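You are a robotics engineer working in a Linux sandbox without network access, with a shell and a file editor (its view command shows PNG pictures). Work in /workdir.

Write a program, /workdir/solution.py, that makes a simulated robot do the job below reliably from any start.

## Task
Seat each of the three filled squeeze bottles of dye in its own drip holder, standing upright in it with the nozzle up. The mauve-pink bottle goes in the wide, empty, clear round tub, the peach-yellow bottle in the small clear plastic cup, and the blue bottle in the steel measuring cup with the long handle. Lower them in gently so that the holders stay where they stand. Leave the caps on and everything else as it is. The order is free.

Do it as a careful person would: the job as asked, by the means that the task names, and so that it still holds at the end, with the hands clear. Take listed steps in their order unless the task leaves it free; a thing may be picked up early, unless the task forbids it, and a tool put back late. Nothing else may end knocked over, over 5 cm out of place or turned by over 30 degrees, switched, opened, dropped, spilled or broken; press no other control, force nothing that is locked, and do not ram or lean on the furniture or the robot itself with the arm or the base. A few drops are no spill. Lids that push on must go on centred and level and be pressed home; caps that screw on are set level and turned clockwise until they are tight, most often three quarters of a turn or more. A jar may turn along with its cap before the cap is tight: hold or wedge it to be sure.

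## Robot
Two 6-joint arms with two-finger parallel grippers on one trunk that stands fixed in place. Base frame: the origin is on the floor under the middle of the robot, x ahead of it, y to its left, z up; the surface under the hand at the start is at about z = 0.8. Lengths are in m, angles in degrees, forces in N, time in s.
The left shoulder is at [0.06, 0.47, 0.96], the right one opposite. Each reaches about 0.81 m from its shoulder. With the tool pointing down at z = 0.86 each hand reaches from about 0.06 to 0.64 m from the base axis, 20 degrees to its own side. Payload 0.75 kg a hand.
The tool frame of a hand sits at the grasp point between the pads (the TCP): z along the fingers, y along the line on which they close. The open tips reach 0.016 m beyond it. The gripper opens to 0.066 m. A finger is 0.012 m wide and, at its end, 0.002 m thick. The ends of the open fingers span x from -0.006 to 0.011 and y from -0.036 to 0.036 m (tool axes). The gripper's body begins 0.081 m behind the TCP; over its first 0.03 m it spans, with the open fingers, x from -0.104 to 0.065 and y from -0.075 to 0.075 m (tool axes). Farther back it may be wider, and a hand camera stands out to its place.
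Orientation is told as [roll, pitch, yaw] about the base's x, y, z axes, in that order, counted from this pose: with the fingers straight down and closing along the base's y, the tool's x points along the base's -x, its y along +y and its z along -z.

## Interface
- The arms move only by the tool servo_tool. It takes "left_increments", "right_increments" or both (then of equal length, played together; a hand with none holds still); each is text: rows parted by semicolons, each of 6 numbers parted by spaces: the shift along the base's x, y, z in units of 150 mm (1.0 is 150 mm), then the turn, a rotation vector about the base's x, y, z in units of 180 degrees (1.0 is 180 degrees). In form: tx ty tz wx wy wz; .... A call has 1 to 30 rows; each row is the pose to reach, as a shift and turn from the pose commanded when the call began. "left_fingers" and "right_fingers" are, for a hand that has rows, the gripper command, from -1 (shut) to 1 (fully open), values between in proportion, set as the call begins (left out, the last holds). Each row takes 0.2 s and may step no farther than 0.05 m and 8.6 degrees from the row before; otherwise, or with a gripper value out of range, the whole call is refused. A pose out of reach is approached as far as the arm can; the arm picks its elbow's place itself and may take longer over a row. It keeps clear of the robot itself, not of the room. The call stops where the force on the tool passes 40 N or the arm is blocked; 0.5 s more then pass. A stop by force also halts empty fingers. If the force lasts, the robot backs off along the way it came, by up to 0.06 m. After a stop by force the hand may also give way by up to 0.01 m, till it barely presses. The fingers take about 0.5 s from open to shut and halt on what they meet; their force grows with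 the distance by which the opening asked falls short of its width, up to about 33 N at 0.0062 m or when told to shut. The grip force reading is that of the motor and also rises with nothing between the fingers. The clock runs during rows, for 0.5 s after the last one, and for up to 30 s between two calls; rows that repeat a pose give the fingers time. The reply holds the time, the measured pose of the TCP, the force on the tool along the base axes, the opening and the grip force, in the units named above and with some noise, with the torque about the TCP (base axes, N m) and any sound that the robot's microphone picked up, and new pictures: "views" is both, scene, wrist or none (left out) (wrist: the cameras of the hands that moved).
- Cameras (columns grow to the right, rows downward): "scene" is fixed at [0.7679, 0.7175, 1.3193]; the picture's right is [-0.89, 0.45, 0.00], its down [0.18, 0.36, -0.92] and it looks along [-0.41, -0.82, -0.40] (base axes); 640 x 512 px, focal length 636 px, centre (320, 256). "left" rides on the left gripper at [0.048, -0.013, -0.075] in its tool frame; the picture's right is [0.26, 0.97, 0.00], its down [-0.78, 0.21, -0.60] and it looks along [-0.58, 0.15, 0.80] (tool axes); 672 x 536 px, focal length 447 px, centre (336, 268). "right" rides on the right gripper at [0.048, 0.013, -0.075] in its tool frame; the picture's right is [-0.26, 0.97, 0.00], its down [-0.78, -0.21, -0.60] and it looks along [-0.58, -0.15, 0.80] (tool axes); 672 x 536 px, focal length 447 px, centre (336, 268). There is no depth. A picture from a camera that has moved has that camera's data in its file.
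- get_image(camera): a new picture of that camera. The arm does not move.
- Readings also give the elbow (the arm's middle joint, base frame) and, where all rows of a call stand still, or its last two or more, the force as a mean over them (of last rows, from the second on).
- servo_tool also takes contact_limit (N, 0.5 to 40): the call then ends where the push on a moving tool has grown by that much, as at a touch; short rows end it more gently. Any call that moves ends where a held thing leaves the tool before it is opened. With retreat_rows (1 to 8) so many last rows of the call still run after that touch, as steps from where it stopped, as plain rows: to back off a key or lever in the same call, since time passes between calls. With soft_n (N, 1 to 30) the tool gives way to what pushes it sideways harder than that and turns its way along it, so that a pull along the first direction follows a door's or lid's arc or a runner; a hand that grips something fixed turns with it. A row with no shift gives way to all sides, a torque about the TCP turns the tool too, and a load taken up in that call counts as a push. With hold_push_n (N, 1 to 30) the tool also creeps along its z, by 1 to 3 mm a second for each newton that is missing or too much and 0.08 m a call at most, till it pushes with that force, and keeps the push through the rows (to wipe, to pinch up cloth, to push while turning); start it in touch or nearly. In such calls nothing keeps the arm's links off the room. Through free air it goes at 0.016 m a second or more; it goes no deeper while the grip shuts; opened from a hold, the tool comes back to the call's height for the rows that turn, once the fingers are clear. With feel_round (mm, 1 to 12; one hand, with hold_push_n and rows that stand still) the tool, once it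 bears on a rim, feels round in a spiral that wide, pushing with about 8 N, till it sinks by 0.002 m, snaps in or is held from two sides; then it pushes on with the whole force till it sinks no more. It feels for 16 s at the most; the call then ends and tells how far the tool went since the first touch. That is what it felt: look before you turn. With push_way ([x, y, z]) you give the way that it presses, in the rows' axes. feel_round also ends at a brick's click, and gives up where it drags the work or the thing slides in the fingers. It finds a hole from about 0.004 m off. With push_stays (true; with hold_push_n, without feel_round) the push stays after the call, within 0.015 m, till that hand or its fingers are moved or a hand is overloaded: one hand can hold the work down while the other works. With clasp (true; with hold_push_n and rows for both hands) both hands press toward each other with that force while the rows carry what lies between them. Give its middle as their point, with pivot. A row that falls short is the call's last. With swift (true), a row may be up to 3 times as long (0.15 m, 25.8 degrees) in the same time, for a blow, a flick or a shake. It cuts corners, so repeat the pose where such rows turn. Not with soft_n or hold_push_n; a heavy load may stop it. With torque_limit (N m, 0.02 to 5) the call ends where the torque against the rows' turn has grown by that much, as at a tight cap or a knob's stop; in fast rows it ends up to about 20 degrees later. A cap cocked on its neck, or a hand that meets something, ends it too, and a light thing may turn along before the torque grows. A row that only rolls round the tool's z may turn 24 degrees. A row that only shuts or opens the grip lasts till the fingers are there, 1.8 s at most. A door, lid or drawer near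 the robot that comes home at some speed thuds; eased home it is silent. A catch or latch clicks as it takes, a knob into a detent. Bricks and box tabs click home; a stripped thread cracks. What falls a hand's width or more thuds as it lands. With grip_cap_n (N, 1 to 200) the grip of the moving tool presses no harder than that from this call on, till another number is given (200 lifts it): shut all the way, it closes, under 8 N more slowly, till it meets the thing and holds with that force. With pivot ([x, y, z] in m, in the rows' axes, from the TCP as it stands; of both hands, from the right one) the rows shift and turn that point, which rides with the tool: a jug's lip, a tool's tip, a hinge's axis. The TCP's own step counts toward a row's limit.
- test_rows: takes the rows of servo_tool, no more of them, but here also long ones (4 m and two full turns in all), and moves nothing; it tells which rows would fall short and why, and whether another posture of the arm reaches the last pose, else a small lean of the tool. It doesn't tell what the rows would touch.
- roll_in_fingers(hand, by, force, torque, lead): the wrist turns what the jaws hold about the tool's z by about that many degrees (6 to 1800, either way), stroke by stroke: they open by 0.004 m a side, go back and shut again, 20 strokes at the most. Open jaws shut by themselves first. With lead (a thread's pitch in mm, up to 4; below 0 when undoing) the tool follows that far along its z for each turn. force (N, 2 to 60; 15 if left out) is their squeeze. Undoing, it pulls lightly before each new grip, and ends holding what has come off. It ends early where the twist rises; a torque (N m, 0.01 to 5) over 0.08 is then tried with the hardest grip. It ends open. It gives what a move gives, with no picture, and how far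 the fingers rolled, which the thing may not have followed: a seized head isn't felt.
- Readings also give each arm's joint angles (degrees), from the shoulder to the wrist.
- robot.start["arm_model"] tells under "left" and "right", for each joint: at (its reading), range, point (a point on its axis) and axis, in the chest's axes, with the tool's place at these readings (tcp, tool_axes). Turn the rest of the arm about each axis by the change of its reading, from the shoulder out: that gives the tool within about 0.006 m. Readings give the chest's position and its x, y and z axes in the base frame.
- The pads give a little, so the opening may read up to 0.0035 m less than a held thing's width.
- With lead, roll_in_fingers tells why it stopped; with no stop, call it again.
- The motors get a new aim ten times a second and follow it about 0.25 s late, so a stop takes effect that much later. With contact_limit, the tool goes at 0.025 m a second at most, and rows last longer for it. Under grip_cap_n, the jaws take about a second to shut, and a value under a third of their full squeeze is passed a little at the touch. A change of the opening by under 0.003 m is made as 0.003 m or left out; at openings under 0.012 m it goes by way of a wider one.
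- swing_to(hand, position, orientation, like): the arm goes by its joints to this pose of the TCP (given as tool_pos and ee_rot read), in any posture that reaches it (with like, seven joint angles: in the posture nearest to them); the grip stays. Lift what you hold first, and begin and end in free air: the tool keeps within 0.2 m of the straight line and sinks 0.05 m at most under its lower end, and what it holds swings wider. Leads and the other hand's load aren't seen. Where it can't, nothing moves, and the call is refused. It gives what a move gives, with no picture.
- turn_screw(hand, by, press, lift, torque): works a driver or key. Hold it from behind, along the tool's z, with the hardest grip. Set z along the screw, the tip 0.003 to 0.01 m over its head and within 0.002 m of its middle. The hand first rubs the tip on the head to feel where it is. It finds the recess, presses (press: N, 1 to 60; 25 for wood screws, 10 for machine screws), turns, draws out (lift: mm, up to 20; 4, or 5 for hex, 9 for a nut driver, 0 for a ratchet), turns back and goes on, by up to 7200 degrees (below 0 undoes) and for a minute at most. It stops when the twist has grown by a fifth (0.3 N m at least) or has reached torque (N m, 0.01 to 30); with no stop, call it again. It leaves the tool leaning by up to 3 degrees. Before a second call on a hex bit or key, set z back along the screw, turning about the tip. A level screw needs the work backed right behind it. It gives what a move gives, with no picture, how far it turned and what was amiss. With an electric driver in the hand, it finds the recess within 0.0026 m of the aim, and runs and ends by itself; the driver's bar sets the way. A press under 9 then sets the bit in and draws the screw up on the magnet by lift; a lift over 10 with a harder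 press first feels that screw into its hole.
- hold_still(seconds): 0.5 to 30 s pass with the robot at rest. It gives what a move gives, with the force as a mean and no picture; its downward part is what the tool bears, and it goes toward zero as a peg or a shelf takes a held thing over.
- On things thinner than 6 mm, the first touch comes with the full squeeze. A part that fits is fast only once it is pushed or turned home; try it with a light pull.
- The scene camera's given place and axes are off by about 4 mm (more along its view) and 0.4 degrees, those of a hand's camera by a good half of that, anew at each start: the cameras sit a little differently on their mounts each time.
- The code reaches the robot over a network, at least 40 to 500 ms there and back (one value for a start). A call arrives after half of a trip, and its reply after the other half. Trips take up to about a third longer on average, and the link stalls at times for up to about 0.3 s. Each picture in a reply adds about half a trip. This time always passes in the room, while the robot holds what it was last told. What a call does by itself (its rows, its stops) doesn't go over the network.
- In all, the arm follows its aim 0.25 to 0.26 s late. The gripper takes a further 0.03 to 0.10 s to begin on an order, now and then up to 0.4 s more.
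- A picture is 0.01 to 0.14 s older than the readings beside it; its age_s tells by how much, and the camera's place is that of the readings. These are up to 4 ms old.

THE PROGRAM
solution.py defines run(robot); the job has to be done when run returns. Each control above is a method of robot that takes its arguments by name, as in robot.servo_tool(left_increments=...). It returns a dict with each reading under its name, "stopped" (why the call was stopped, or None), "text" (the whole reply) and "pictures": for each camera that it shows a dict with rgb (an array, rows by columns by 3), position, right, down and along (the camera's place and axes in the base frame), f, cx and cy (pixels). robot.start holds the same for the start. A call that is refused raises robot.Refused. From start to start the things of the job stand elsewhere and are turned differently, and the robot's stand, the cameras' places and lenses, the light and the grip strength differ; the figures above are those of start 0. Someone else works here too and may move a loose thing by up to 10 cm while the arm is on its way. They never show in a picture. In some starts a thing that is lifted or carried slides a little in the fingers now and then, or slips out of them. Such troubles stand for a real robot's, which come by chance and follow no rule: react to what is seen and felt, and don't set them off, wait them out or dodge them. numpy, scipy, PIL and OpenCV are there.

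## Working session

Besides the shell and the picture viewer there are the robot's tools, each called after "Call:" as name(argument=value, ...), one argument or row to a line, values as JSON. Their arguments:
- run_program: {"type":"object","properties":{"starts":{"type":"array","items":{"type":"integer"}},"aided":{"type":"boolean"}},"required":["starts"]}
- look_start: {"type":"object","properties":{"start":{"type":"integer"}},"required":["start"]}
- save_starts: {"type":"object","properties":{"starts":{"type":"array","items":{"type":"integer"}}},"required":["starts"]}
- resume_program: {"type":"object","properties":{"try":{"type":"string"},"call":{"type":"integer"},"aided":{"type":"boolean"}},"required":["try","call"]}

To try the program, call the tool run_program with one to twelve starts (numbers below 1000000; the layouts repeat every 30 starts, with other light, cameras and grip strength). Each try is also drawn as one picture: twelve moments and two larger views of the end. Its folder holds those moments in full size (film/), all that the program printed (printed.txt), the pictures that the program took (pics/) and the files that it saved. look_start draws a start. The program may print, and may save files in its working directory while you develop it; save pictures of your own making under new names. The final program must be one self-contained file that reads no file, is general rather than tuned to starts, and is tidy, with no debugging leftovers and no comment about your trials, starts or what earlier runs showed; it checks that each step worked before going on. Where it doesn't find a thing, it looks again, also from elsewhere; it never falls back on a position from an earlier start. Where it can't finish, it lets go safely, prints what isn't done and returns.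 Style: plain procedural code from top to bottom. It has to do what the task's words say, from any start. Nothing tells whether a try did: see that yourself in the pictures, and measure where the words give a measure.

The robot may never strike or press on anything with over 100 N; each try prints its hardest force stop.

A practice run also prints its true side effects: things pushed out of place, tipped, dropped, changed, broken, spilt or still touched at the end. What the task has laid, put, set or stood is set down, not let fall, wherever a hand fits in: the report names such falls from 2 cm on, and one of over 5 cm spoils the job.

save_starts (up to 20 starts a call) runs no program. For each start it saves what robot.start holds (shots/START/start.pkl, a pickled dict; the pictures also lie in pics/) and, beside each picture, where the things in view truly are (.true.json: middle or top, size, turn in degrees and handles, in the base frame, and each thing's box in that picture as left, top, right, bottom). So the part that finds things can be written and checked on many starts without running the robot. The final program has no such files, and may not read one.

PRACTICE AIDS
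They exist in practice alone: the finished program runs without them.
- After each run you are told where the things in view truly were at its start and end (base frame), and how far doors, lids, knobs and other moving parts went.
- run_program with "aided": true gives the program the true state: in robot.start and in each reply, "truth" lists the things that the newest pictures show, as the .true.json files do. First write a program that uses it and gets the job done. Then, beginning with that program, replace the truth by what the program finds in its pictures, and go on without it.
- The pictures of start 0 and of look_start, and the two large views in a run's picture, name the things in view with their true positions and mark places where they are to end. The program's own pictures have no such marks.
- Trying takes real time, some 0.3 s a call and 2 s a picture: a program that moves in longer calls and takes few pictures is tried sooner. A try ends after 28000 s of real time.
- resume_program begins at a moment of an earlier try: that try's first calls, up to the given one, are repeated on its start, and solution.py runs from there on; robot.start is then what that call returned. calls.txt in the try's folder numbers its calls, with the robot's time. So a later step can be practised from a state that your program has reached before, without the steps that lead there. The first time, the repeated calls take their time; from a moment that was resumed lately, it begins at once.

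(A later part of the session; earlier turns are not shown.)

```bash
cd /workdir && cat src/p4.py && cat dev/wrap.py
```

```text
# ---------------------------------------------------------------- moving

FAST, CAREFUL, SLOW = 0.028, 0.018, 0.008  # most that a hand moves in one row
GRIP_FORCE = 15


def reading_for(world, hand, pose):
    """What the arm reads when its tool truly has a pose."""
    reading = pose
    for _ in range(3):
        true = pose_of(hand_body(world, hand, reading), world.belief[0])
        reading = reading[0] + pose[0] - true[0], pose[1] @ true[1].T @ reading[1]
    return reading


def servo(world, hand, rows, **options):
    """Play rows of shifts and turns; returns whether they ran to their end."""
    text = ";".join(" ".join(f"{value:.6f}" for value in row) for row in rows)
    reply = world.robot.servo_tool(**{hand + "_increments": text}, **options)
    take_readings(world, reply)
    return not reply["stopped"] and "out of reach" not in reply["text"]


def move(world, hand, goal, pace, **options):
    """Go straight to a pose, easing in and out.  The rows carry over the lag that the arm has now."""
    start, end = world.hands[hand].reading, reading_for(world, hand, goal)
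    count = int(np.pi / 2 * length(start, end) / pace) + 1
    pos, axes = between(start, end, (1 - np.cos(np.linspace(0, np.pi, count + 1))) / 2)
    for first in range(0, count, 30):
        rows = slice(first + 1, first + 31)
        steps = np.c_[(pos[rows] - pos[first]) / 0.15, turn_of(axes[rows] @ axes[first].T) / np.pi]
        if not servo(world, hand, steps, **options):
            return False
    return True


def settle(world, hand, goal, pace, tolerance):
    """Move to a pose and make up for friction until the tool is there."""
    for _ in range(6):
        if not move(world, hand, goal, pace):
            return False
        if length(hand_pose(world, hand), goal) < tolerance:
            break
    return True


def follow(world, hand, poses):
    pace = CAREFUL if world.hands[hand].holds else FAST
    return all(settle(world, hand, pose, pace, 0.012) for pose in poses)


def travel(world, hand, goal):
    """Take an empty hand to a pose, round the things and the other arm."""
    other = arm_balls(OTHER[hand], *hand_pose(world, OTHER[hand]))
    places = {name: where(world, name)[0] for name in world.things}
    cost, poses = route(world, hand, hand_pose(world, hand), goal, room_for(world, places, other))
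    return bool(np.isfinite(cost)) and follow(world, hand, poses)


def set_fingers(world, hand, opening):
    servo(world, hand, np.zeros((2, 6)), **{hand + "_fingers": opening}, grip_cap_n=GRIP_FORCE)


# ---------------------------------------------------------------- the survey

# Stations of a hand: bearing inward from its shoulder, distance, height, pitch, and heading from that bearing.
PARK = 10, 0.25, 1.18, 80, 0
SURVEYS = [[(62, 0.40, 1.20, 85, -35), (45, 0.24, 1.20, 80, 5), (18, 0.25, 1.18, 80, 0)],
           [(72, 0.42, 1.14, 80, -20), (42, 0.40, 1.16, 80, 10), (28, 0.33, 1.17, 80, -10)]]
AREA = np.array([0.15, -0.62]), np.array([0.86, 0.62])
TINT = {"blue bottle": -0.11, "mauve bottle": 0.03, "yellow bottle": 0.22}


def station(hand, bearing, distance, height, pitch, swerve):
    inward = DEG if hand == "right" else -DEG
    pos = SHOULDER[hand] + about_z(bearing * inward) @ [distance, 0, height - SHOULDER[hand][2]]
    return pos, tool_axes((bearing + swerve) * inward, pitch * DEG)


def park(world, hand):
    goal = station(hand, *PARK)
    return length(hand_pose(world, hand), goal) < 0.06 or travel(world, hand, goal)


def name_bottles(world, views, names):
    """Share out names among the bottles just found, by the colour of their dye."""
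    found = [name for name in names if name in world.things]
    tints = np.array([dye_colour(world, views, name, where(world, name)) for name in found])
    best = min(permutations(names, len(found)), key=lambda order: np.nansum((tints - [TINT[n] for n in order]) ** 2))
    world.things.update(zip(best, [world.things.pop(name) for name in found]))


def find_missing(world, views):
    """Search for all things not yet known.

    The first match also calibrates the cameras, so a false one spoils the rest: a poor
    result is tried again, beginning with another thing.
    """
    missing = [name for name in (*HOLDER_OF.values(), *HOLDER_OF) if name not in world.things]
    belief, things, results = world.belief, world.things, []
    for first in [i for i in (0, 3, 1, 2) if i < len(missing)]:
        world.belief, world.things, trials = belief, dict(things), []
        for name in missing[first:] + missing[:first]:
            trials.append(search(world, views, name, *AREA))
            if convincing(trials[-1], 0.45):
                accept(world, name, trials[-1])
        results.append((sum(trial.value for trial in trials), world.belief, world.things))
        if all(trial.value > max(0.45, 0.27 * trial.share) for trial in trials):
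            break
    _, world.belief, world.things = max(results, key=lambda result: result[0])
    name_bottles(world, views, [name for name in missing if name in HOLDER_OF])


def survey(world, views):
    """Look over the table from the stations of both hands, and from others while something is missing."""
    for stations in SURVEYS:
        for hand in SHOULDER:
            park(world, hand)
        for hand in SHOULDER:
            for place in stations:
                travel(world, hand, station(hand, *place))
                views += look(world, [hand])
        views += look(world, ["scene"])
        for name in list(world.things):
            track(world, views, name)
        find_missing(world, views)
        if len(world.things) == 2 * len(HOLDER_OF):
            return
        views = []


# ---------------------------------------------------------------- taking and seating a bottle

def has_bottle(arm):
    return 0.038 < arm.gap < 0.054


def take(world, plan):
    """Put the fingers round a bottle, looking on the way in, and grip it."""
    hand, bottle, arm = plan.hand, plan.bottle, world.hands[plan.hand]
    if not travel(world, hand, backed(plan.take, STANDOFF)):
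        return False
    for now, then in ((STANDOFF, 0.05), (0.05, 0.0)):
        seen = watch(world, [hand, "scene"])[bottle]
        foot, axes = where(world, bottle)
        grasp = foot + GRIP_HEIGHT * axes[:, 2], plan.take[1]
        if not (convincing(seen) and length(grasp, plan.take) < 0.015
                and settle(world, hand, backed(grasp, now), SLOW, 0.006)
                and settle(world, hand, backed(grasp, then), SLOW, 0.003 + 0.1 * then)):
            return False
    set_fingers(world, hand, -1)
    if not has_bottle(arm):
        return False
    foot, axes = compose(inverse(hand_pose(world, hand)), where(world, bottle))
    spine, across = unit(axes[:, 2] * [1, 0, 1]), np.array([0.0, 1.0, 0.0])
    arm.grip = foot * [1, 0, 1], np.c_[np.cross(across, spine), across, spine]
    arm.holds, arm.load, arm.slide = bottle, arm.grip, None
    return True


def upright_at(world, hand, foot):
    """The tool pose in which the bottle in a hand stands upright on a point."""
    tool = hand_pose(world, hand)
    bottle = compose(tool, world.hands[hand].load)
    righting = turn(np.cross(bottle[1][:, 2], UP))
    return foot + righting @ (tool[0] - bottle[0]), righting @ tool[1]


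def post_lookout(world, hand, foot, way):
    """Bring the free hand to where it sees `foot` and is clear of the way of the loaded one."""
    free, places = OTHER[hand], standing_places(world)
    centres, radii = loaded_balls(hand, *sweep(way, 0.04), world.hands[hand].load)
    room = room_for(world, places, (centres.reshape(-1, 3), np.tile(radii, len(centres))))
    hiders = [arm_balls(hand, *pose) for pose in way[-3:-1]]
    hiders += [thing_balls(name, where(world, name)) for name in places if name in HOLDER_OF]
    for pose in lookouts(world, free, foot, [np.concatenate(parts) for parts in zip(*hiders)], room):
        if length(hand_pose(world, free), pose) < 0.001 or travel(world, free, pose):
            return True
    return park(world, free)


def plan_carry(world, hand, foot):
    """Poses that lift the held bottle and bring it over `foot`, and the pose that stands it there."""
    load, places = world.hands[hand].load, standing_places(world)
    here = compose(hand_pose(world, hand), load)[0]
    lifted = upright_at(world, hand, np.r_[here[:2], max(here[2], TABLE + CARRY_HEIGHT)])
    ways = []
    for cost, leave in stances(world, hand, upright_at(world, hand, np.zeros(3)), foot, room_for(world, places))[:12]:
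        more, poses = route(world, hand, lifted, raised(leave, CARRY_HEIGHT), room_for(world, places, load=load))
        if np.isfinite(more):
            ways.append((cost + more, [lifted, *poses], leave))
        if len(ways) == 4:
            break
    return min(ways, key=lambda way: way[0])[1:] if ways else (None, None)


def lower(world, hand, holder):
    """Lower the held bottle into its holder in steps, centring it before each."""
    arm, cameras = world.hands[hand], [OTHER[hand], "scene"]
    rim, first = SHAPES[holder].height, where(world, holder)[0]
    now = CARRY_HEIGHT
    for then in (rim + 0.018, rim - 0.012, 0.02, None):
        for _ in range(3):
            seen = watch(world, cameras)
            foot = where(world, holder)[0]
            if not has_bottle(arm) or np.linalg.norm(foot - first) > 0.015:
                return False
            if not (convincing(seen[holder]) and convincing(seen[arm.holds])) and now > rim:
                return False
            off = np.linalg.norm((where(world, arm.holds)[0] - foot)[:2])
            if off < (0.008 if now > rim + 0.02 else 0.003):
                break
            if not settle(world, hand, upright_at(world, hand, foot + now * UP), SLOW, 0.002):
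                return False
        if then is None:
            break
        for height in np.linspace(now, then, int((now - then) / 0.02) + 2)[1:]:
            if not move(world, hand, upright_at(world, hand, foot + height * UP), SLOW):
                return False
        if not settle(world, hand, upright_at(world, hand, foot + then * UP), SLOW, 0.003):
            return False
        now = then
    for height in (0.008, 0.002, -0.001):
        move(world, hand, upright_at(world, hand, foot + height * UP), SLOW / 2)
    watch(world, cameras)
    return has_bottle(arm)


def let_go(world, hand):
    """Open the fingers and draw them back from the bottle."""
    arm = world.hands[hand]
    foot = compose(hand_pose(world, hand), arm.load)[0]
    set_fingers(world, hand, 1)
    world.belief, world.things[arm.holds] = free_body(world.belief, (np.r_[foot[:2], TABLE + 0.002], np.eye(3)), RELEASED_DOUBT)
    arm.holds = arm.load = None
    tool = hand_pose(world, hand)
    for distance in (0.03, STANDOFF):
        move(world, hand, backed(tool, distance), SLOW * 1.5)


def seat(world, hand):
    """Carry the held bottle to its holder and lower it in; follows a holder that has been moved."""
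    arm = world.hands[hand]
    holder = HOLDER_OF[arm.holds]
    for _ in range(4):
        foot = where(world, holder)[0]
        carry, leave = plan_carry(world, hand, foot)
        if not carry:
            return False
        post_lookout(world, hand, foot, [hand_pose(world, hand), *carry, leave, backed(leave, STANDOFF)])
        watch(world, [OTHER[hand], "scene"])
        if np.linalg.norm(where(world, holder)[0] - foot) > 0.015:
            continue
        follow(world, hand, carry[:1])
        watch(world, [OTHER[hand], "scene"])
        if has_bottle(arm) and follow(world, hand, carry[1:]) and lower(world, hand, holder):
            return True
        if not has_bottle(arm):
            return False
    return False


def is_seated(world, bottle):
    holder = HOLDER_OF[bottle]
    if bottle not in world.things or holder not in world.things:
        return False
    return np.linalg.norm((where(world, bottle)[0] - where(world, holder)[0])[:2]) < SHAPES[holder].radius - 0.02


def run(robot):
    world = new_world(robot)
    survey(world, make_views(world, robot.start["pictures"]))
    for _ in range(10):
        waiting = [bottle for bottle in HOLDER_OF if not is_seated(world, bottle)]
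        if not waiting:
            break
        plan = next_transfer(world, waiting)
        if not plan:
            break
        if take(world, plan):
            if not seat(world, plan.hand):
                print("could not seat", plan.bottle)
                watch(world, [plan.hand, OTHER[plan.hand], "scene"])
                return
            let_go(world, plan.hand)
            watch(world, [plan.hand, OTHER[plan.hand], "scene"])
        else:
            set_fingers(world, plan.hand, 1)
        for hand in (OTHER[plan.hand], plan.hand):
            park(world, hand)
        watch(world, ["scene"])
    for bottle, holder in HOLDER_OF.items():
        if not is_seated(world, bottle):
            print(f"Not done: the {bottle} is not in the {holder}.")


# ================= development wrapper (not part of the final program)
import pickle as _pickle, time as _time
_TN={'fuchsia dye bottle':'mauve bottle','yellow dye bottle':'yellow bottle','turquoise dye bottle':'blue bottle','clean dye tub':'tub','clear mixing cup':'clear cup','measuring cup':'steel cup'}
_DIAG=open('diag.txt','w'); _print=print
def _say(*a): _print(*a,file=_DIAG,flush=True)
_T={}; _LOG=[]; _S=Record(n=0,views=[],clock=0,look=0)
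def _f(v,k=1000): return '['+' '.join('%.1f'%(x*k) for x in v)+']'
def _truth(reply):
    for t in reply.get('truth') or []:
        if t['name'] in _TN:
            c=np.array(t['centre'],float); n=_TN[t['name']]
            if n=='steel cup': c[:2]-=0.042*np.array([np.cos(np.radians(t['yaw'])),np.sin(np.radians(t['yaw']))])
            _T[n]=(c,t.get('tilt',0))
class _Proxy:
    def __init__(s,r): s.r=r; s.start=r.start; s.Refused=r.Refused; _truth(r.start); _LOG.append(('start',{},s.strip(r.start)))
    def strip(s,reply): return {**reply,'pictures':{c:{k:v for k,v in p.items() if k!='rgb'} for c,p in reply.get('pictures',{}).items()}}
    def __getattr__(s,name):
        def call(**kw):
            reply=getattr(s.r,name)(**kw); _S.n+=1; _S.clock=reply.get('clock') or _S.clock; _truth(reply); _LOG.append((name,kw,s.strip(reply)))
            if reply.get('stopped') or 'out of reach' in reply['text'] or 'sound' in reply['text']:
                _say('   !! call',_S.n,'stopped:',reply.get('stopped'),'|',' / '.join(l for l in reply['text'].split('\n') if not l.startswith(('left','right','chest','clock'))))
            return reply
        return call
def _draw(w,v):
    im=v.rgb[...,::-1].copy(); m=w.belief[0]
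    for n,b in w.things.items():
        pose=pose_of(b,m); pts,px,nr,ex=outline(v,pose_of(v.body,m),shape_of(n),pose[0][None],pose[1][None,:,2])
        seen=ex&in_sight(shade_for(w,m,v,n),pts,px)
        for q,s,e in zip(px[0],seen[0],ex[0]):
            if e and np.abs(q).max()<2000: cv2.circle(im,(int((q[0]-.5)*16),int((q[1]-.5)*16)),16,(0,255,0) if s else (0,0,255),-1,cv2.LINE_AA,4)
    return im
def _wrap(name,after):
    inner=globals()[name]
    def outer(*a,**k):
        r=inner(*a,**k); after(r,*a,**k); return r
    globals()[name]=outer
def _err(w,n):
    if n not in _T or n not in w.things: return None
    p=where(w,n); h={'tub':0.046,'clear cup':0.04,'steel cup':0.026}.get(n,0.085)
    return p[0]+h*p[1][:,2]-_T[n][0]
def _after_watch(trials,w,cameras):
    _S.look+=1; txt=''
    for n,t in trials.items():
        e=_err(w,n); txt+=' %s %.2f/%.1f%s'%(n[:5],t.value,t.share,'' if e is None else '(%d,%d,%d)'%tuple(np.round(e*1000)))
        if getattr(_S,'bodies',{}).get(n,t.body) is not t.body and n in standing_places(w): txt+='*NEW*'
    _say(' look %d call %d t%.0f %s:'%(_S.look,_S.n,_S.clock,''.join(c[0] for c in cameras))+txt)
    for h,arm in w.hands.items():
        if arm.holds:
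            p=where(w,arm.holds); ho=HOLDER_OF[arm.holds]
            _say('    held: rel',_f(p[0]-where(w,ho)[0]) if ho in w.things else '','tilt',_f(p[1][:2,2],57.3),'slide',_f(w.belief[0][arm.slide][:2],57.3),_f(w.belief[0][arm.slide][3:]),'gap %.4f'%arm.gap,
                  'TRUE rel %s tilt %s'%(_f(_T[arm.holds][0]-np.r_[_T[ho][0][:2],0.885]),_T[arm.holds][1]) if arm.holds in _T and ho in _T else '')
    for v in _S.views: cv2.imwrite('look%02d_%s.jpg'%(_S.look,v.camera),_draw(w,v),[1,85])
def _after_look(views,w,cameras): _S.views=views; _S.bodies=dict(w.things)
_wrap('look',_after_look); _wrap('watch',_after_watch)
_wrap('survey',lambda r,w,*a:_say('survey call',_S.n,{n:(_f(where(w,n)[0][:2]),None if _err(w,n) is None else _f(_err(w,n))) for n in w.things}))
_wrap('next_transfer',lambda p,*a:_say('PLAN',p and (p.bottle,p.hand,'pitch %.0f'%(-np.arcsin(p.take[1][2,2])/DEG),'cost %.2f'%p.cost)))
for _n in ('take','seat','lower','let_go','post_lookout'):
    _wrap(_n,lambda r,w,*a,_n=_n,**k:_say(' %s -> %s call %d gaps %s'%(_n,r,_S.n,[x.gap for x in w.hands.values()])))
_wrap('travel',lambda r,w,h,g:r or _say(' travel failed',h,g[0]))
_run=run
def run(robot):
    t0=_time.process_time()
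    try: _run(_Proxy(robot))
    finally:
        _pickle.dump(_LOG,open('calls.pkl','wb')); _say('END calls',_S.n,'clock',_S.clock,'cpu %.0f'%(_time.process_time()-t0))
```

Call:
run_program(
  starts=[14,15,16,17,18,19,30,31,32,33,34,35],
  aided=true,
)

```text
start 14: the program ran to its end; ended at 340 s after 246 calls; force stops 0; side effects: none; picture: runs/008_start14/film.png
truly, at the start (base frame, m): yellow dye bottle middle [0.462, -0.262, 0.885], turned 81.0 degrees; clear mixing cup middle [0.553, -0.274, 0.84], turned 163.0 degrees; fuchsia dye bottle middle [0.439, 0.243, 0.885], turned 54.0 degrees; clean dye tub middle [0.603, 0.261, 0.846], turned 161.0 degrees; turquoise dye bottle middle [0.32, -0.037, 0.885], turned -109.0 degrees; measuring cup middle [0.465, -0.069, 0.826], turned 65.0 degrees; red nozzle tip middle [0.32, -0.037, 1.003], turned -109.0 degrees; nozzle cap middle [0.32, -0.037, 0.982], turned -109.0 degrees; red nozzle tip middle [0.462, -0.262, 1.003], turned 81.0 degrees; red nozzle tip middle [0.439, 0.243, 1.003], turned 54.0 degrees; nozzle cap middle [0.462, -0.262, 0.982], turned 81.0 degrees; nozzle cap middle [0.439, 0.243, 0.982], turned 54.0 degrees; round dye tub middle [0.446, -0.451, 0.846], turned -80.0 degrees; pink cloth bundle middle [0.446, -0.452, 0.834]
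truly, at the end (base frame, m): yellow dye bottle middle [0.581, -0.21, 0.889], turned 105.0 degrees; clear mixing cup middle [0.581, -0.211, 0.84], turned 164.0 degrees; fuchsia dye bottle middle [0.604, 0.261, 0.889], turned 44.0 degrees; clean dye tub middle [0.603, 0.261, 0.846], turned 161.0 degrees; turquoise dye bottle middle [0.449, -0.107, 0.889], turned -129.0 degrees; measuring cup middle [0.465, -0.069, 0.826], turned 65.0 degrees; round dye tub middle [0.446, -0.451, 0.846], turned -80.0 degrees; pink cloth bundle middle [0.446, -0.452, 0.834]; red nozzle tip middle [0.604, 0.261, 1.006], turned 44.0 degrees; red nozzle tip middle [0.449, -0.107, 1.007], turned -129.0 degrees; red nozzle tip middle [0.581, -0.21, 1.007], turned 105.0 degrees; nozzle cap middle [0.604, 0.261, 0.985], turned 44.0 degrees; nozzle cap middle [0.449, -0.107, 0.986], turned -129.0 degrees; nozzle cap middle [0.581, -0.21, 0.986], turned 105.0 degrees

start 15: the program ran to its end; ended at 297 s after 216 calls; force stops 0; side effects: none; picture: runs/008_start15/film.png
truly, at the start (base frame, m): yellow dye bottle middle [0.435, -0.241, 0.885], turned 64.0 degrees; clear mixing cup middle [0.597, -0.317, 0.84], turned -56.0 degrees; fuchsia dye bottle middle [0.403, 0.122, 0.885], turned 147.0 degrees; clean dye tub middle [0.56, 0.093, 0.846], turned -126.0 degrees; turquoise dye bottle middle [0.399, 0.042, 0.885], turned 31.0 degrees; measuring cup middle [0.623, -0.135, 0.826], turned 6.0 degrees; red nozzle tip middle [0.399, 0.042, 1.003], turned 31.0 degrees; red nozzle tip middle [0.403, 0.122, 1.003], turned 147.0 degrees; nozzle cap middle [0.399, 0.042, 0.982], turned 31.0 degrees; red nozzle tip middle [0.435, -0.241, 1.003], turned 64.0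 degrees; nozzle cap middle [0.403, 0.122, 0.982], turned 147.0 degrees; nozzle cap middle [0.435, -0.241, 0.982], turned 64.0 degrees; round dye tub middle [0.446, -0.501, 0.846], turned -80.0 degrees; pink cloth bundle middle [0.446, -0.502, 0.834]
truly, at the end (base frame, m): yellow dye bottle middle [0.598, -0.317, 0.889], turned 23.0 degrees; clear mixing cup middle [0.598, -0.317, 0.84], turned -57.0 degrees; fuchsia dye bottle middle [0.564, 0.096, 0.889], turned 172.0 degrees; clean dye tub middle [0.56, 0.093, 0.846], turned -125.0 degrees; turquoise dye bottle middle [0.582, -0.14, 0.889], turned 22.0 degrees; measuring cup middle [0.623, -0.135, 0.826], turned 6.0 degrees; red nozzle tip middle [0.598, -0.317, 1.007], turned 23.0 degrees; nozzle cap middle [0.598, -0.317, 0.986], turned 23.0 degrees; round dye tub middle [0.446, -0.501, 0.846], turned -80.0 degrees; pink cloth bundle middle [0.446, -0.502, 0.834]; red nozzle tip middle [0.582, -0.14, 1.007], turned 22.0 degrees

start 16: the program ran to its end; ended at 302 s after 211 calls; force stops 0; side effects: none; picture: runs/008_start16/film.png
truly, at the start (base frame, m): yellow dye bottle middle [0.396, -0.237, 0.885], turned 11.0 degrees; clear mixing cup middle [0.53, -0.236, 0.84], turned 134.0 degrees; fuchsia dye bottle middle [0.292, 0.355, 0.885], turned -109.0 degrees; clean dye tub middle [0.528, 0.308, 0.846], turned 16.0 degrees; turquoise dye bottle middle [0.337, 0.041, 0.885], turned -122.0 degrees; measuring cup middle [0.487, 0.01, 0.826], turned 76.0 degrees; red nozzle tip middle [0.337, 0.041, 1.003], turned -122.0 degrees; nozzle cap middle [0.337, 0.041, 0.982], turned -122.0 degrees; red nozzle tip middle [0.396, -0.237, 1.003], turned 11.0 degrees; red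 nozzle tip middle [0.292, 0.355, 1.003], turned -109.0 degrees; nozzle cap middle [0.396, -0.237, 0.982], turned 11.0 degrees; nozzle cap middle [0.292, 0.355, 0.982], turned -109.0 degrees; round dye tub middle [0.396, -0.401, 0.846], turned -80.0 degrees; pink cloth bundle middle [0.396, -0.402, 0.834]
truly, at the end (base frame, m): yellow dye bottle middle [0.53, -0.235, 0.889], turned -12.0 degrees; clear mixing cup middle [0.53, -0.236, 0.84], turned 134.0 degrees; fuchsia dye bottle middle [0.529, 0.308, 0.889], turned -118.0 degrees; clean dye tub middle [0.528, 0.308, 0.846], turned 16.0 degrees; turquoise dye bottle middle [0.48, -0.029, 0.889], turned -138.0 degrees; measuring cup middle [0.488, 0.01, 0.826], turned 76.0 degrees; red nozzle tip middle [0.529, 0.308, 1.006], turned -118.0 degrees; nozzle cap middle [0.529, 0.308, 0.985], turned -118.0 degrees; red nozzle tip middle [0.53, -0.235, 1.007], turned -12.0 degrees; round dye tub middle [0.396, -0.401, 0.846], turned -80.0 degrees; nozzle cap middle [0.53, -0.235, 0.986], turned -12.0 degrees; pink cloth bundle middle [0.396, -0.402, 0.834]; square dye tub middle [0.581, -0.404, 0.838], turned -86.0 degrees; red cloth bundle middle [0.581, -0.405, 0.827]

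start 17: the program ran to its end; ended at 311 s after 224 calls; force stops 0; side effects: none; picture: runs/008_start17/film.png
truly, at the start (base frame, m): yellow dye bottle middle [0.536, -0.293, 0.885], turned 73.0 degrees; clear mixing cup middle [0.651, -0.359, 0.84], turned -5.0 degrees; fuchsia dye bottle middle [0.452, 0.277, 0.885], turned -135.0 degrees; clean dye tub middle [0.577, 0.224, 0.846], turned -180.0 degrees; turquoise dye bottle middle [0.343, 0.071, 0.885], turned 133.0 degrees; measuring cup middle [0.487, -0.152, 0.826], turned -87.0 degrees; red nozzle tip middle [0.343, 0.071, 1.003], turned 133.0 degrees; nozzle cap middle [0.343, 0.071, 0.982], turned 133.0 degrees; red nozzle tip middle [0.452, 0.277, 1.003], turned -135.0 degrees; nozzle cap middle [0.452, 0.277, 0.982], turned -135.0 degrees; round dye tub middle [0.446, -0.501, 0.846], turned -80.0 degrees; pink cloth bundle middle [0.446, -0.502, 0.834]
truly, at the end (base frame, m): yellow dye bottle middle [0.653, -0.361, 0.889], turned 42.0 degrees; clear mixing cup middle [0.653, -0.36, 0.84], turned -5.0 degrees; fuchsia dye bottle middle [0.578, 0.224, 0.889], turned -151.0 degrees; clean dye tub middle [0.577, 0.224, 0.846], turned -180.0 degrees; turquoise dye bottle middle [0.486, -0.108, 0.889], turned 118.0 degrees; measuring cup middle [0.487, -0.152, 0.826], turned -87.0 degrees; red nozzle tip middle [0.578, 0.224, 1.006], turned -151.0 degrees; round dye tub middle [0.446, -0.501, 0.846], turned -80.0 degrees; pink cloth bundle middle [0.446, -0.502, 0.834]; nozzle cap middle [0.578, 0.224, 0.985], turned -151.0 degrees; red nozzle tip middle [0.653, -0.361, 1.007], turned 42.0 degrees; red nozzle tip middle [0.486, -0.108, 1.007], turned 118.0 degrees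; nozzle cap middle [0.653, -0.361, 0.986], turned 42.0 degrees; nozzle cap middle [0.486, -0.108, 0.986], turned 118.0 degrees

start 18: the program ran to its end; ended at 374 s after 214 calls; force stops 0; side effects: none; picture: runs/008_start18/film.png
truly, at the start (base frame, m): yellow dye bottle middle [0.375, -0.104, 0.885], turned 165.0 degrees; clear mixing cup middle [0.639, -0.145, 0.84], turned -11.0 degrees; fuchsia dye bottle middle [0.377, 0.224, 0.885], turned -28.0 degrees; clean dye tub middle [0.573, 0.331, 0.846], turned 70.0 degrees; turquoise dye bottle middle [0.326, 0.131, 0.885], turned -138.0 degrees; measuring cup middle [0.513, -0.032, 0.826], turned -82.0 degrees; red nozzle tip middle [0.377, 0.224, 1.003], turned -28.0 degrees; nozzle cap middle [0.377, 0.224, 0.982], turned -28.0 degrees; red nozzle tip middle [0.375, -0.104, 1.003], turned 165.0 degrees; red nozzle tip middle [0.326, 0.131, 1.003], turned -138.0 degrees; nozzle cap middle [0.375, -0.104, 0.982], turned 165.0 degrees; nozzle cap middle [0.326, 0.131, 0.982], turned -138.0 degrees; round dye tub middle [0.446, -0.401, 0.846], turned -80.0 degrees; pink cloth bundle middle [0.446, -0.402, 0.834]
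truly, at the end (base frame, m): yellow dye bottle middle [0.639, -0.144, 0.889], turned 176.0 degrees; clear mixing cup middle [0.639, -0.145, 0.84], turned -11.0 degrees; fuchsia dye bottle middle [0.574, 0.331, 0.889], turned 11.0 degrees; clean dye tub middle [0.573, 0.331, 0.846], turned 70.0 degrees; turquoise dye bottle middle [0.509, 0.011, 0.889], turned -158.0 degrees; measuring cup middle [0.513, -0.032, 0.826], turned -82.0 degrees; red nozzle tip middle [0.574, 0.331, 1.006], turned 11.0 degrees; nozzle cap middle [0.574, 0.331, 0.985], turned 11.0 degrees; round dye tub middle [0.446, -0.401, 0.846], turned -80.0 degrees; pink cloth bundle middle [0.446, -0.402, 0.834]

start 19: the program ran to its end; ended at 229 s after 126 calls; force stops 1, the hardest at 40 N; side effects: bottle yellow is still touched; picture: runs/008_start19/film.png
truly, at the start (base frame, m): yellow dye bottle middle [0.322, -0.215, 0.885], turned -29.0 degrees; clear mixing cup middle [0.694, -0.138, 0.84], turned -21.0 degrees; fuchsia dye bottle middle [0.345, 0.368, 0.885], turned 155.0 degrees; clean dye tub middle [0.566, 0.159, 0.846], turned 151.0 degrees; turquoise dye bottle middle [0.43, -0.01, 0.885], turned -35.0 degrees; measuring cup middle [0.445, -0.106, 0.826], turned 176.0 degrees; red nozzle tip middle [0.322, -0.215, 1.003], turned -29.0 degrees; nozzle cap middle [0.322, -0.215, 0.982], turned -29.0 degrees; red nozzle tip middle [0.43, -0.01, 1.003], turned -35.0 degrees; nozzle cap middle [0.43, -0.01, 0.982], turned -35.0 degrees; red nozzle tip middle [0.345, 0.368, 1.003], turned 155.0 degrees; nozzle cap middle [0.345, 0.368, 0.982], turned 155.0 degrees; round dye tub middle [0.446, -0.401, 0.846], turned -80.0 degrees; pink cloth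 bundle middle [0.446, -0.402, 0.834]
truly, at the end (base frame, m): yellow dye bottle middle [0.696, -0.135, 0.948], turned 12.0 degrees; clear mixing cup middle [0.694, -0.138, 0.84], turned -21.0 degrees; fuchsia dye bottle middle [0.567, 0.159, 0.889], turned -173.0 degrees; clean dye tub middle [0.566, 0.159, 0.846], turned 151.0 degrees; turquoise dye bottle middle [0.43, -0.01, 0.885], turned -35.0 degrees; measuring cup middle [0.445, -0.106, 0.826], turned 176.0 degrees; nozzle cap middle [0.701, -0.133, 1.045], turned 12.0 degrees; red nozzle tip middle [0.702, -0.132, 1.066], turned 12.0 degrees; red nozzle tip middle [0.43, -0.01, 1.003], turned -35.0 degrees; nozzle cap middle [0.43, -0.01, 0.982], turned -35.0 degrees; jar lid middle [0.92, -0.1, 0.888], turned -90.0 degrees; jar lid middle [0.92, -0.22, 0.888], turned -90.0 degrees; turquoise dye jar middle [0.92, -0.1, 0.846], turned -90.0 degrees; lemon yellow dye jar middle [0.92, -0.22, 0.846], turned -90.0 degrees; jar lid middle [0.92, -0.34, 0.888], turned -90.0 degrees; square dye tub middle [0.631, -0.404, 0.838], turned -86.0 degrees
could not seat yellow bottle

start 30: the program ran to its end; ended at 190 s after 120 calls; force stops 1, the hardest at 40 N; side effects: bottle turquoise is still touched; picture: runs/008_start30/film.png
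truly, at the start (base frame, m): yellow dye bottle middle [0.327, -0.079, 0.885], turned -119.0 degrees; clear mixing cup middle [0.56, -0.264, 0.84], turned -92.0 degrees; fuchsia dye bottle middle [0.367, 0.14, 0.885], turned -95.0 degrees; clean dye tub middle [0.571, 0.232, 0.846], turned 16.0 degrees; turquoise dye bottle middle [0.276, 0.17, 0.885], turned 30.0 degrees; measuring cup middle [0.643, -0.063, 0.826], turned -69.0 degrees; red nozzle tip middle [0.276, 0.17, 1.003], turned 30.0 degrees; red nozzle tip middle [0.367, 0.14, 1.003], turned -95.0 degrees; red nozzle tip middle [0.327, -0.079, 1.003], turned -119.0 degrees; nozzle cap middle [0.276, 0.17, 0.982], turned 30.0 degrees; nozzle cap middle [0.367, 0.14, 0.982], turned -95.0 degrees; nozzle cap middle [0.327, -0.079, 0.982], turned -119.0 degrees; round dye tub middle [0.396, -0.401, 0.846], turned -80.0 degrees; pink cloth bundle middle [0.396, -0.402, 0.834]
truly, at the end (base frame, m): yellow dye bottle middle [0.56, -0.261, 0.889], turned -120.0 degrees; clear mixing cup middle [0.56, -0.262, 0.84], turned -92.0 degrees; fuchsia dye bottle middle [0.367, 0.14, 0.885], turned -95.0 degrees; clean dye tub middle [0.571, 0.232, 0.846], turned 16.0 degrees; turquoise dye bottle middle [0.628, -0.024, 0.938], turned 28.0 degrees; measuring cup middle [0.643, -0.063, 0.826], turned -69.0 degrees; nozzle cap middle [0.632, -0.02, 1.035], turned 28.0 degrees; red nozzle tip middle [0.633, -0.02, 1.056], turned 28.0 degrees; jug cap middle [0.798, 0.169, 1.055], turned -68.0 degrees; red nozzle tip middle [0.367, 0.14, 1.003], turned -95.0 degrees; nozzle cap middle [0.367, 0.14, 0.982], turned -95.0 degrees; nozzle cap middle [0.56, -0.261, 0.986], turned -120.0 degrees; water jug middle [0.789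, 0.192, 0.929], turned -68.0 degrees; red nozzle tip middle [0.56, -0.261, 1.007], turned -120.0 degrees; jar lid middle [0.87, -0.1, 0.888], turned -90.0 degrees; turquoise dye jar middle [0.87, -0.1, 0.846], turned -90.0 degrees
could not seat blue bottle

start 31: the program ran to its end; ended at 337 s after 212 calls; force stops 0; side effects: none; picture: runs/008_start31/film.png
truly, at the start (base frame, m): yellow dye bottle middle [0.391, -0.317, 0.885], turned 169.0 degrees; clear mixing cup middle [0.528, -0.219, 0.84], turned 68.0 degrees; fuchsia dye bottle middle [0.488, 0.142, 0.885], turned 101.0 degrees; clean dye tub middle [0.542, 0.305, 0.846], turned 27.0 degrees; turquoise dye bottle middle [0.411, 0.068, 0.885], turned 100.0 degrees; measuring cup middle [0.413, -0.06, 0.826], turned -168.0 degrees; red nozzle tip middle [0.411, 0.068, 1.003], turned 100.0 degrees; nozzle cap middle [0.411, 0.068, 0.982], turned 100.0 degrees; red nozzle tip middle [0.391, -0.317, 1.003], turned 169.0 degrees; nozzle cap middle [0.391, -0.317, 0.982], turned 169.0 degrees; red nozzle tip middle [0.488, 0.142, 1.003], turned 101.0 degrees; nozzle cap middle [0.488, 0.142, 0.982], turned 101.0 degrees; round dye tub middle [0.396, -0.451, 0.846], turned -80.0 degrees; pink cloth bundle middle [0.396, -0.452, 0.834]
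truly, at the end (base frame, m): yellow dye bottle middle [0.529, -0.219, 0.889], turned 157.0 degrees; clear mixing cup middle [0.528, -0.219, 0.84], turned 67.0 degrees; fuchsia dye bottle middle [0.543, 0.306, 0.889], turned 112.0 degrees; clean dye tub middle [0.542, 0.305, 0.846], turned 27.0 degrees; turquoise dye bottle middle [0.454, -0.045, 0.889], turned 91.0 degrees; measuring cup middle [0.413, -0.06, 0.826], turned -168.0 degrees; red nozzle tip middle [0.543, 0.306, 1.006], turned 112.0 degrees; nozzle cap middle [0.543, 0.306, 0.985], turned 112.0 degrees; red nozzle tip middle [0.529, -0.219, 1.007], turned 157.0 degrees; round dye tub middle [0.396, -0.451, 0.846], turned -80.0 degrees; pink cloth bundle middle [0.396, -0.452, 0.834]; nozzle cap middle [0.529, -0.219, 0.986], turned 157.0 degrees; red nozzle tip middle [0.454, -0.045, 1.007], turned 91.0 degrees

start 32: the program ran to its end; ended at 315 s after 228 calls; force stops 0; side effects: none; picture: runs/008_start32/film.png
truly, at the start (base frame, m): yellow dye bottle middle [0.32, -0.071, 0.885], turned 24.0 degrees; clear mixing cup middle [0.589, -0.256, 0.84], turned -2.0 degrees; fuchsia dye bottle middle [0.337, 0.144, 0.885], turned 75.0 degrees; clean dye tub middle [0.543, 0.174, 0.846], turned 91.0 degrees; turquoise dye bottle middle [0.303, 0.064, 0.885], turned 56.0 degrees; measuring cup middle [0.588, -0.007, 0.826], turned -103.0 degrees; red nozzle tip middle [0.303, 0.064, 1.003], turned 56.0 degrees; red nozzle tip middle [0.32, -0.071, 1.003], turned 24.0 degrees; red nozzle tip middle [0.337, 0.144, 1.003], turned 75.0 degrees; nozzle cap middle [0.303, 0.064, 0.982], turned 56.0 degrees; nozzle cap middle [0.32, -0.071, 0.982], turned 24.0 degrees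; nozzle cap middle [0.337, 0.144, 0.982], turned 75.0 degrees; round dye tub middle [0.396, -0.401, 0.846], turned -80.0 degrees; pink cloth bundle middle [0.396, -0.402, 0.834]
truly, at the end (base frame, m): yellow dye bottle middle [0.59, -0.258, 0.889], turned 13.0 degrees; clear mixing cup middle [0.59, -0.257, 0.84], turned -3.0 degrees; fuchsia dye bottle middle [0.544, 0.175, 0.889], turned 120.0 degrees; clean dye tub middle [0.543, 0.174, 0.846], turned 91.0 degrees; turquoise dye bottle middle [0.598, 0.032, 0.889], turned 55.0 degrees; measuring cup middle [0.589, -0.007, 0.826], turned -103.0 degrees; round dye tub middle [0.396, -0.401, 0.846], turned -80.0 degrees; pink cloth bundle middle [0.396, -0.402, 0.834]; red nozzle tip middle [0.59, -0.258, 1.007], turned 13.0 degrees; nozzle cap middle [0.59, -0.258, 0.986], turned 13.0 degrees; red nozzle tip middle [0.544, 0.175, 1.006], turned 120.0 degrees; nozzle cap middle [0.544, 0.175, 0.985], turned 120.0 degrees; square dye tub middle [0.581, -0.404, 0.838], turned -86.0 degrees; red cloth bundle middle [0.581, -0.405, 0.827]

start 33: the program ran to its end; ended at 86 s after 46 calls; force stops 0; side effects: bottle fuchsia/tip is still touched; picture: runs/008_start33/film.png
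truly, at the start (base frame, m): yellow dye bottle middle [0.392, -0.229, 0.885], turned -13.0 degrees; clear mixing cup middle [0.577, -0.237, 0.84], turned -131.0 degrees; fuchsia dye bottle middle [0.348, 0.31, 0.885], turned -10.0 degrees; clean dye tub middle [0.624, 0.312, 0.846], turned -84.0 degrees; turquoise dye bottle middle [0.369, -0.022, 0.885], turned -70.0 degrees; measuring cup middle [0.568, 0.04, 0.826], turned 140.0 degrees; red nozzle tip middle [0.369, -0.022, 1.003], turned -70.0 degrees; nozzle cap middle [0.369, -0.022, 0.982], turned -70.0 degrees; red nozzle tip middle [0.348, 0.31, 1.003], turned -10.0 degrees; red nozzle tip middle [0.392, -0.229, 1.003], turned -13.0 degrees; nozzle cap middle [0.348, 0.31, 0.982], turned -10.0 degrees; nozzle cap middle [0.392, -0.229, 0.982], turned -13.0 degrees; round dye tub middle [0.446, -0.401, 0.846], turned -80.0 degrees; pink cloth bundle middle [0.446, -0.402, 0.834]
truly, at the end (base frame, m): yellow dye bottle middle [0.392, -0.229, 0.885], turned -13.0 degrees; clear mixing cup middle [0.577, -0.237, 0.84], turned -131.0 degrees; fuchsia dye bottle middle [0.347, 0.308, 0.885], turned -8.0 degrees; clean dye tub middle [0.624, 0.312, 0.846], turned -84.0 degrees; turquoise dye bottle middle [0.369, -0.022, 0.885], turned -70.0 degrees; measuring cup middle [0.568, 0.04, 0.826], turned 140.0 degrees; red nozzle tip middle [0.344, 0.309, 1.003], turned -7.0 degrees; nozzle cap middle [0.344, 0.309, 0.982], turned -8.0 degrees; red nozzle tip middle [0.369, -0.022, 1.003], turned -70.0 degrees; nozzle cap middle [0.369, -0.022, 0.982], turned -70.0 degrees; red nozzle tip middle [0.392, -0.229, 1.003], turned -13.0 degrees; nozzle cap middle [0.392, -0.229, 0.982], turned -13.0 degrees
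could not seat mauve bottle

start 34: the program ran to its end; ended at 342 s after 215 calls; force stops 0; side effects: none; picture: runs/008_start34/film.png
truly, at the start (base frame, m): yellow dye bottle middle [0.4, -0.351, 0.885], turned 169.0 degrees; clear mixing cup middle [0.541, -0.358, 0.84], turned -85.0 degrees; fuchsia dye bottle middle [0.275, 0.046, 0.885], turned -150.0 degrees; clean dye tub middle [0.539, 0.181, 0.846], turned -1.0 degrees; turquoise dye bottle middle [0.307, -0.091, 0.885], turned 89.0 degrees; measuring cup middle [0.549, -0.141, 0.826], turned 35.0 degrees; red nozzle tip middle [0.275, 0.046, 1.003], turned -150.0 degrees; nozzle cap middle [0.275, 0.046, 0.982], turned -150.0 degrees; red nozzle tip middle [0.307, -0.091, 1.003], turned 89.0 degrees; red nozzle tip middle [0.4, -0.351, 1.003], turned 169.0 degrees; nozzle cap middle [0.307, -0.091, 0.982], turned 89.0 degrees; nozzle cap middle [0.4, -0.351, 0.982], turned 169.0 degrees; round dye tub middle [0.396, -0.501, 0.846], turned -80.0 degrees; pink cloth bundle middle [0.396, -0.502, 0.834]
truly, at the end (base frame, m): yellow dye bottle middle [0.541, -0.36, 0.889], turned 148.0 degrees; clear mixing cup middle [0.542, -0.359, 0.84], turned -84.0 degrees; fuchsia dye bottle middle [0.54, 0.179, 0.889], turned -103.0 degrees; clean dye tub middle [0.539, 0.181, 0.846], turned -1.0 degrees; turquoise dye bottle middle [0.517, -0.163, 0.889], turned 82.0 degrees; measuring cup middle [0.549, -0.141, 0.826], turned 35.0 degrees; red nozzle tip middle [0.541, -0.36, 1.007], turned 148.0 degrees; nozzle cap middle [0.541, -0.36, 0.986], turned 148.0 degrees; round dye tub middle [0.396, -0.501, 0.846], turned -80.0 degrees; pink cloth bundle middle [0.396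, -0.502, 0.834]; red nozzle tip middle [0.54, 0.179, 1.006], turned -103.0 degrees; red nozzle tip middle [0.517, -0.163, 1.007], turned 82.0 degrees; nozzle cap middle [0.54, 0.179, 0.985], turned -103.0 degrees; nozzle cap middle [0.517, -0.163, 0.986], turned 82.0 degrees

start 35: the program ran to its end; ended at 317 s after 225 calls; force stops 1, the hardest at 40 N; side effects: none; picture: runs/008_start35/film.png
truly, at the start (base frame, m): yellow dye bottle middle [0.325, -0.245, 0.885], turned 12.0 degrees; clear mixing cup middle [0.421, -0.15, 0.84], turned 8.0 degrees; fuchsia dye bottle middle [0.481, 0.336, 0.885], turned -55.0 degrees; clean dye tub middle [0.526, 0.158, 0.846], turned 101.0 degrees; turquoise dye bottle middle [0.331, 0.168, 0.885], turned 139.0 degrees; measuring cup middle [0.576, -0.045, 0.826], turned 28.0 degrees; red nozzle tip middle [0.331, 0.168, 1.003], turned 139.0 degrees; nozzle cap middle [0.331, 0.168, 0.982], turned 139.0 degrees; red nozzle tip middle [0.328, -0.245, 1.003], turned 12.0 degrees; nozzle cap middle [0.327, -0.245, 0.982], turned 12.0 degrees; red nozzle tip middle [0.481, 0.336, 1.003], turned -55.0 degrees; nozzle cap middle [0.481, 0.336, 0.982], turned -55.0 degrees; round dye tub middle [0.446, -0.401, 0.846], turned -80.0 degrees; pink cloth bundle middle [0.446, -0.402, 0.834]
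truly, at the end (base frame, m): yellow dye bottle middle [0.423, -0.149, 0.889], turned 26.0 degrees; clear mixing cup middle [0.422, -0.149, 0.84], turned 9.0 degrees; fuchsia dye bottle middle [0.529, 0.158, 0.889], turned -96.0 degrees; clean dye tub middle [0.526, 0.158, 0.846], turned 101.0 degrees; turquoise dye bottle middle [0.54, -0.063, 0.889], turned 105.0 degrees; measuring cup middle [0.577, -0.044, 0.826], turned 28.0 degrees; red nozzle tip middle [0.423, -0.149, 1.007], turned 26.0 degrees; nozzle cap middle [0.423, -0.149, 0.986], turned 26.0 degrees; red nozzle tip middle [0.529, 0.158, 1.006], turned -96.0 degrees; round dye tub middle [0.446, -0.401, 0.846], turned -80.0 degrees; pink cloth bundle middle [0.446, -0.402, 0.834]; nozzle cap middle [0.529, 0.158, 0.985], turned -96.0 degrees
```

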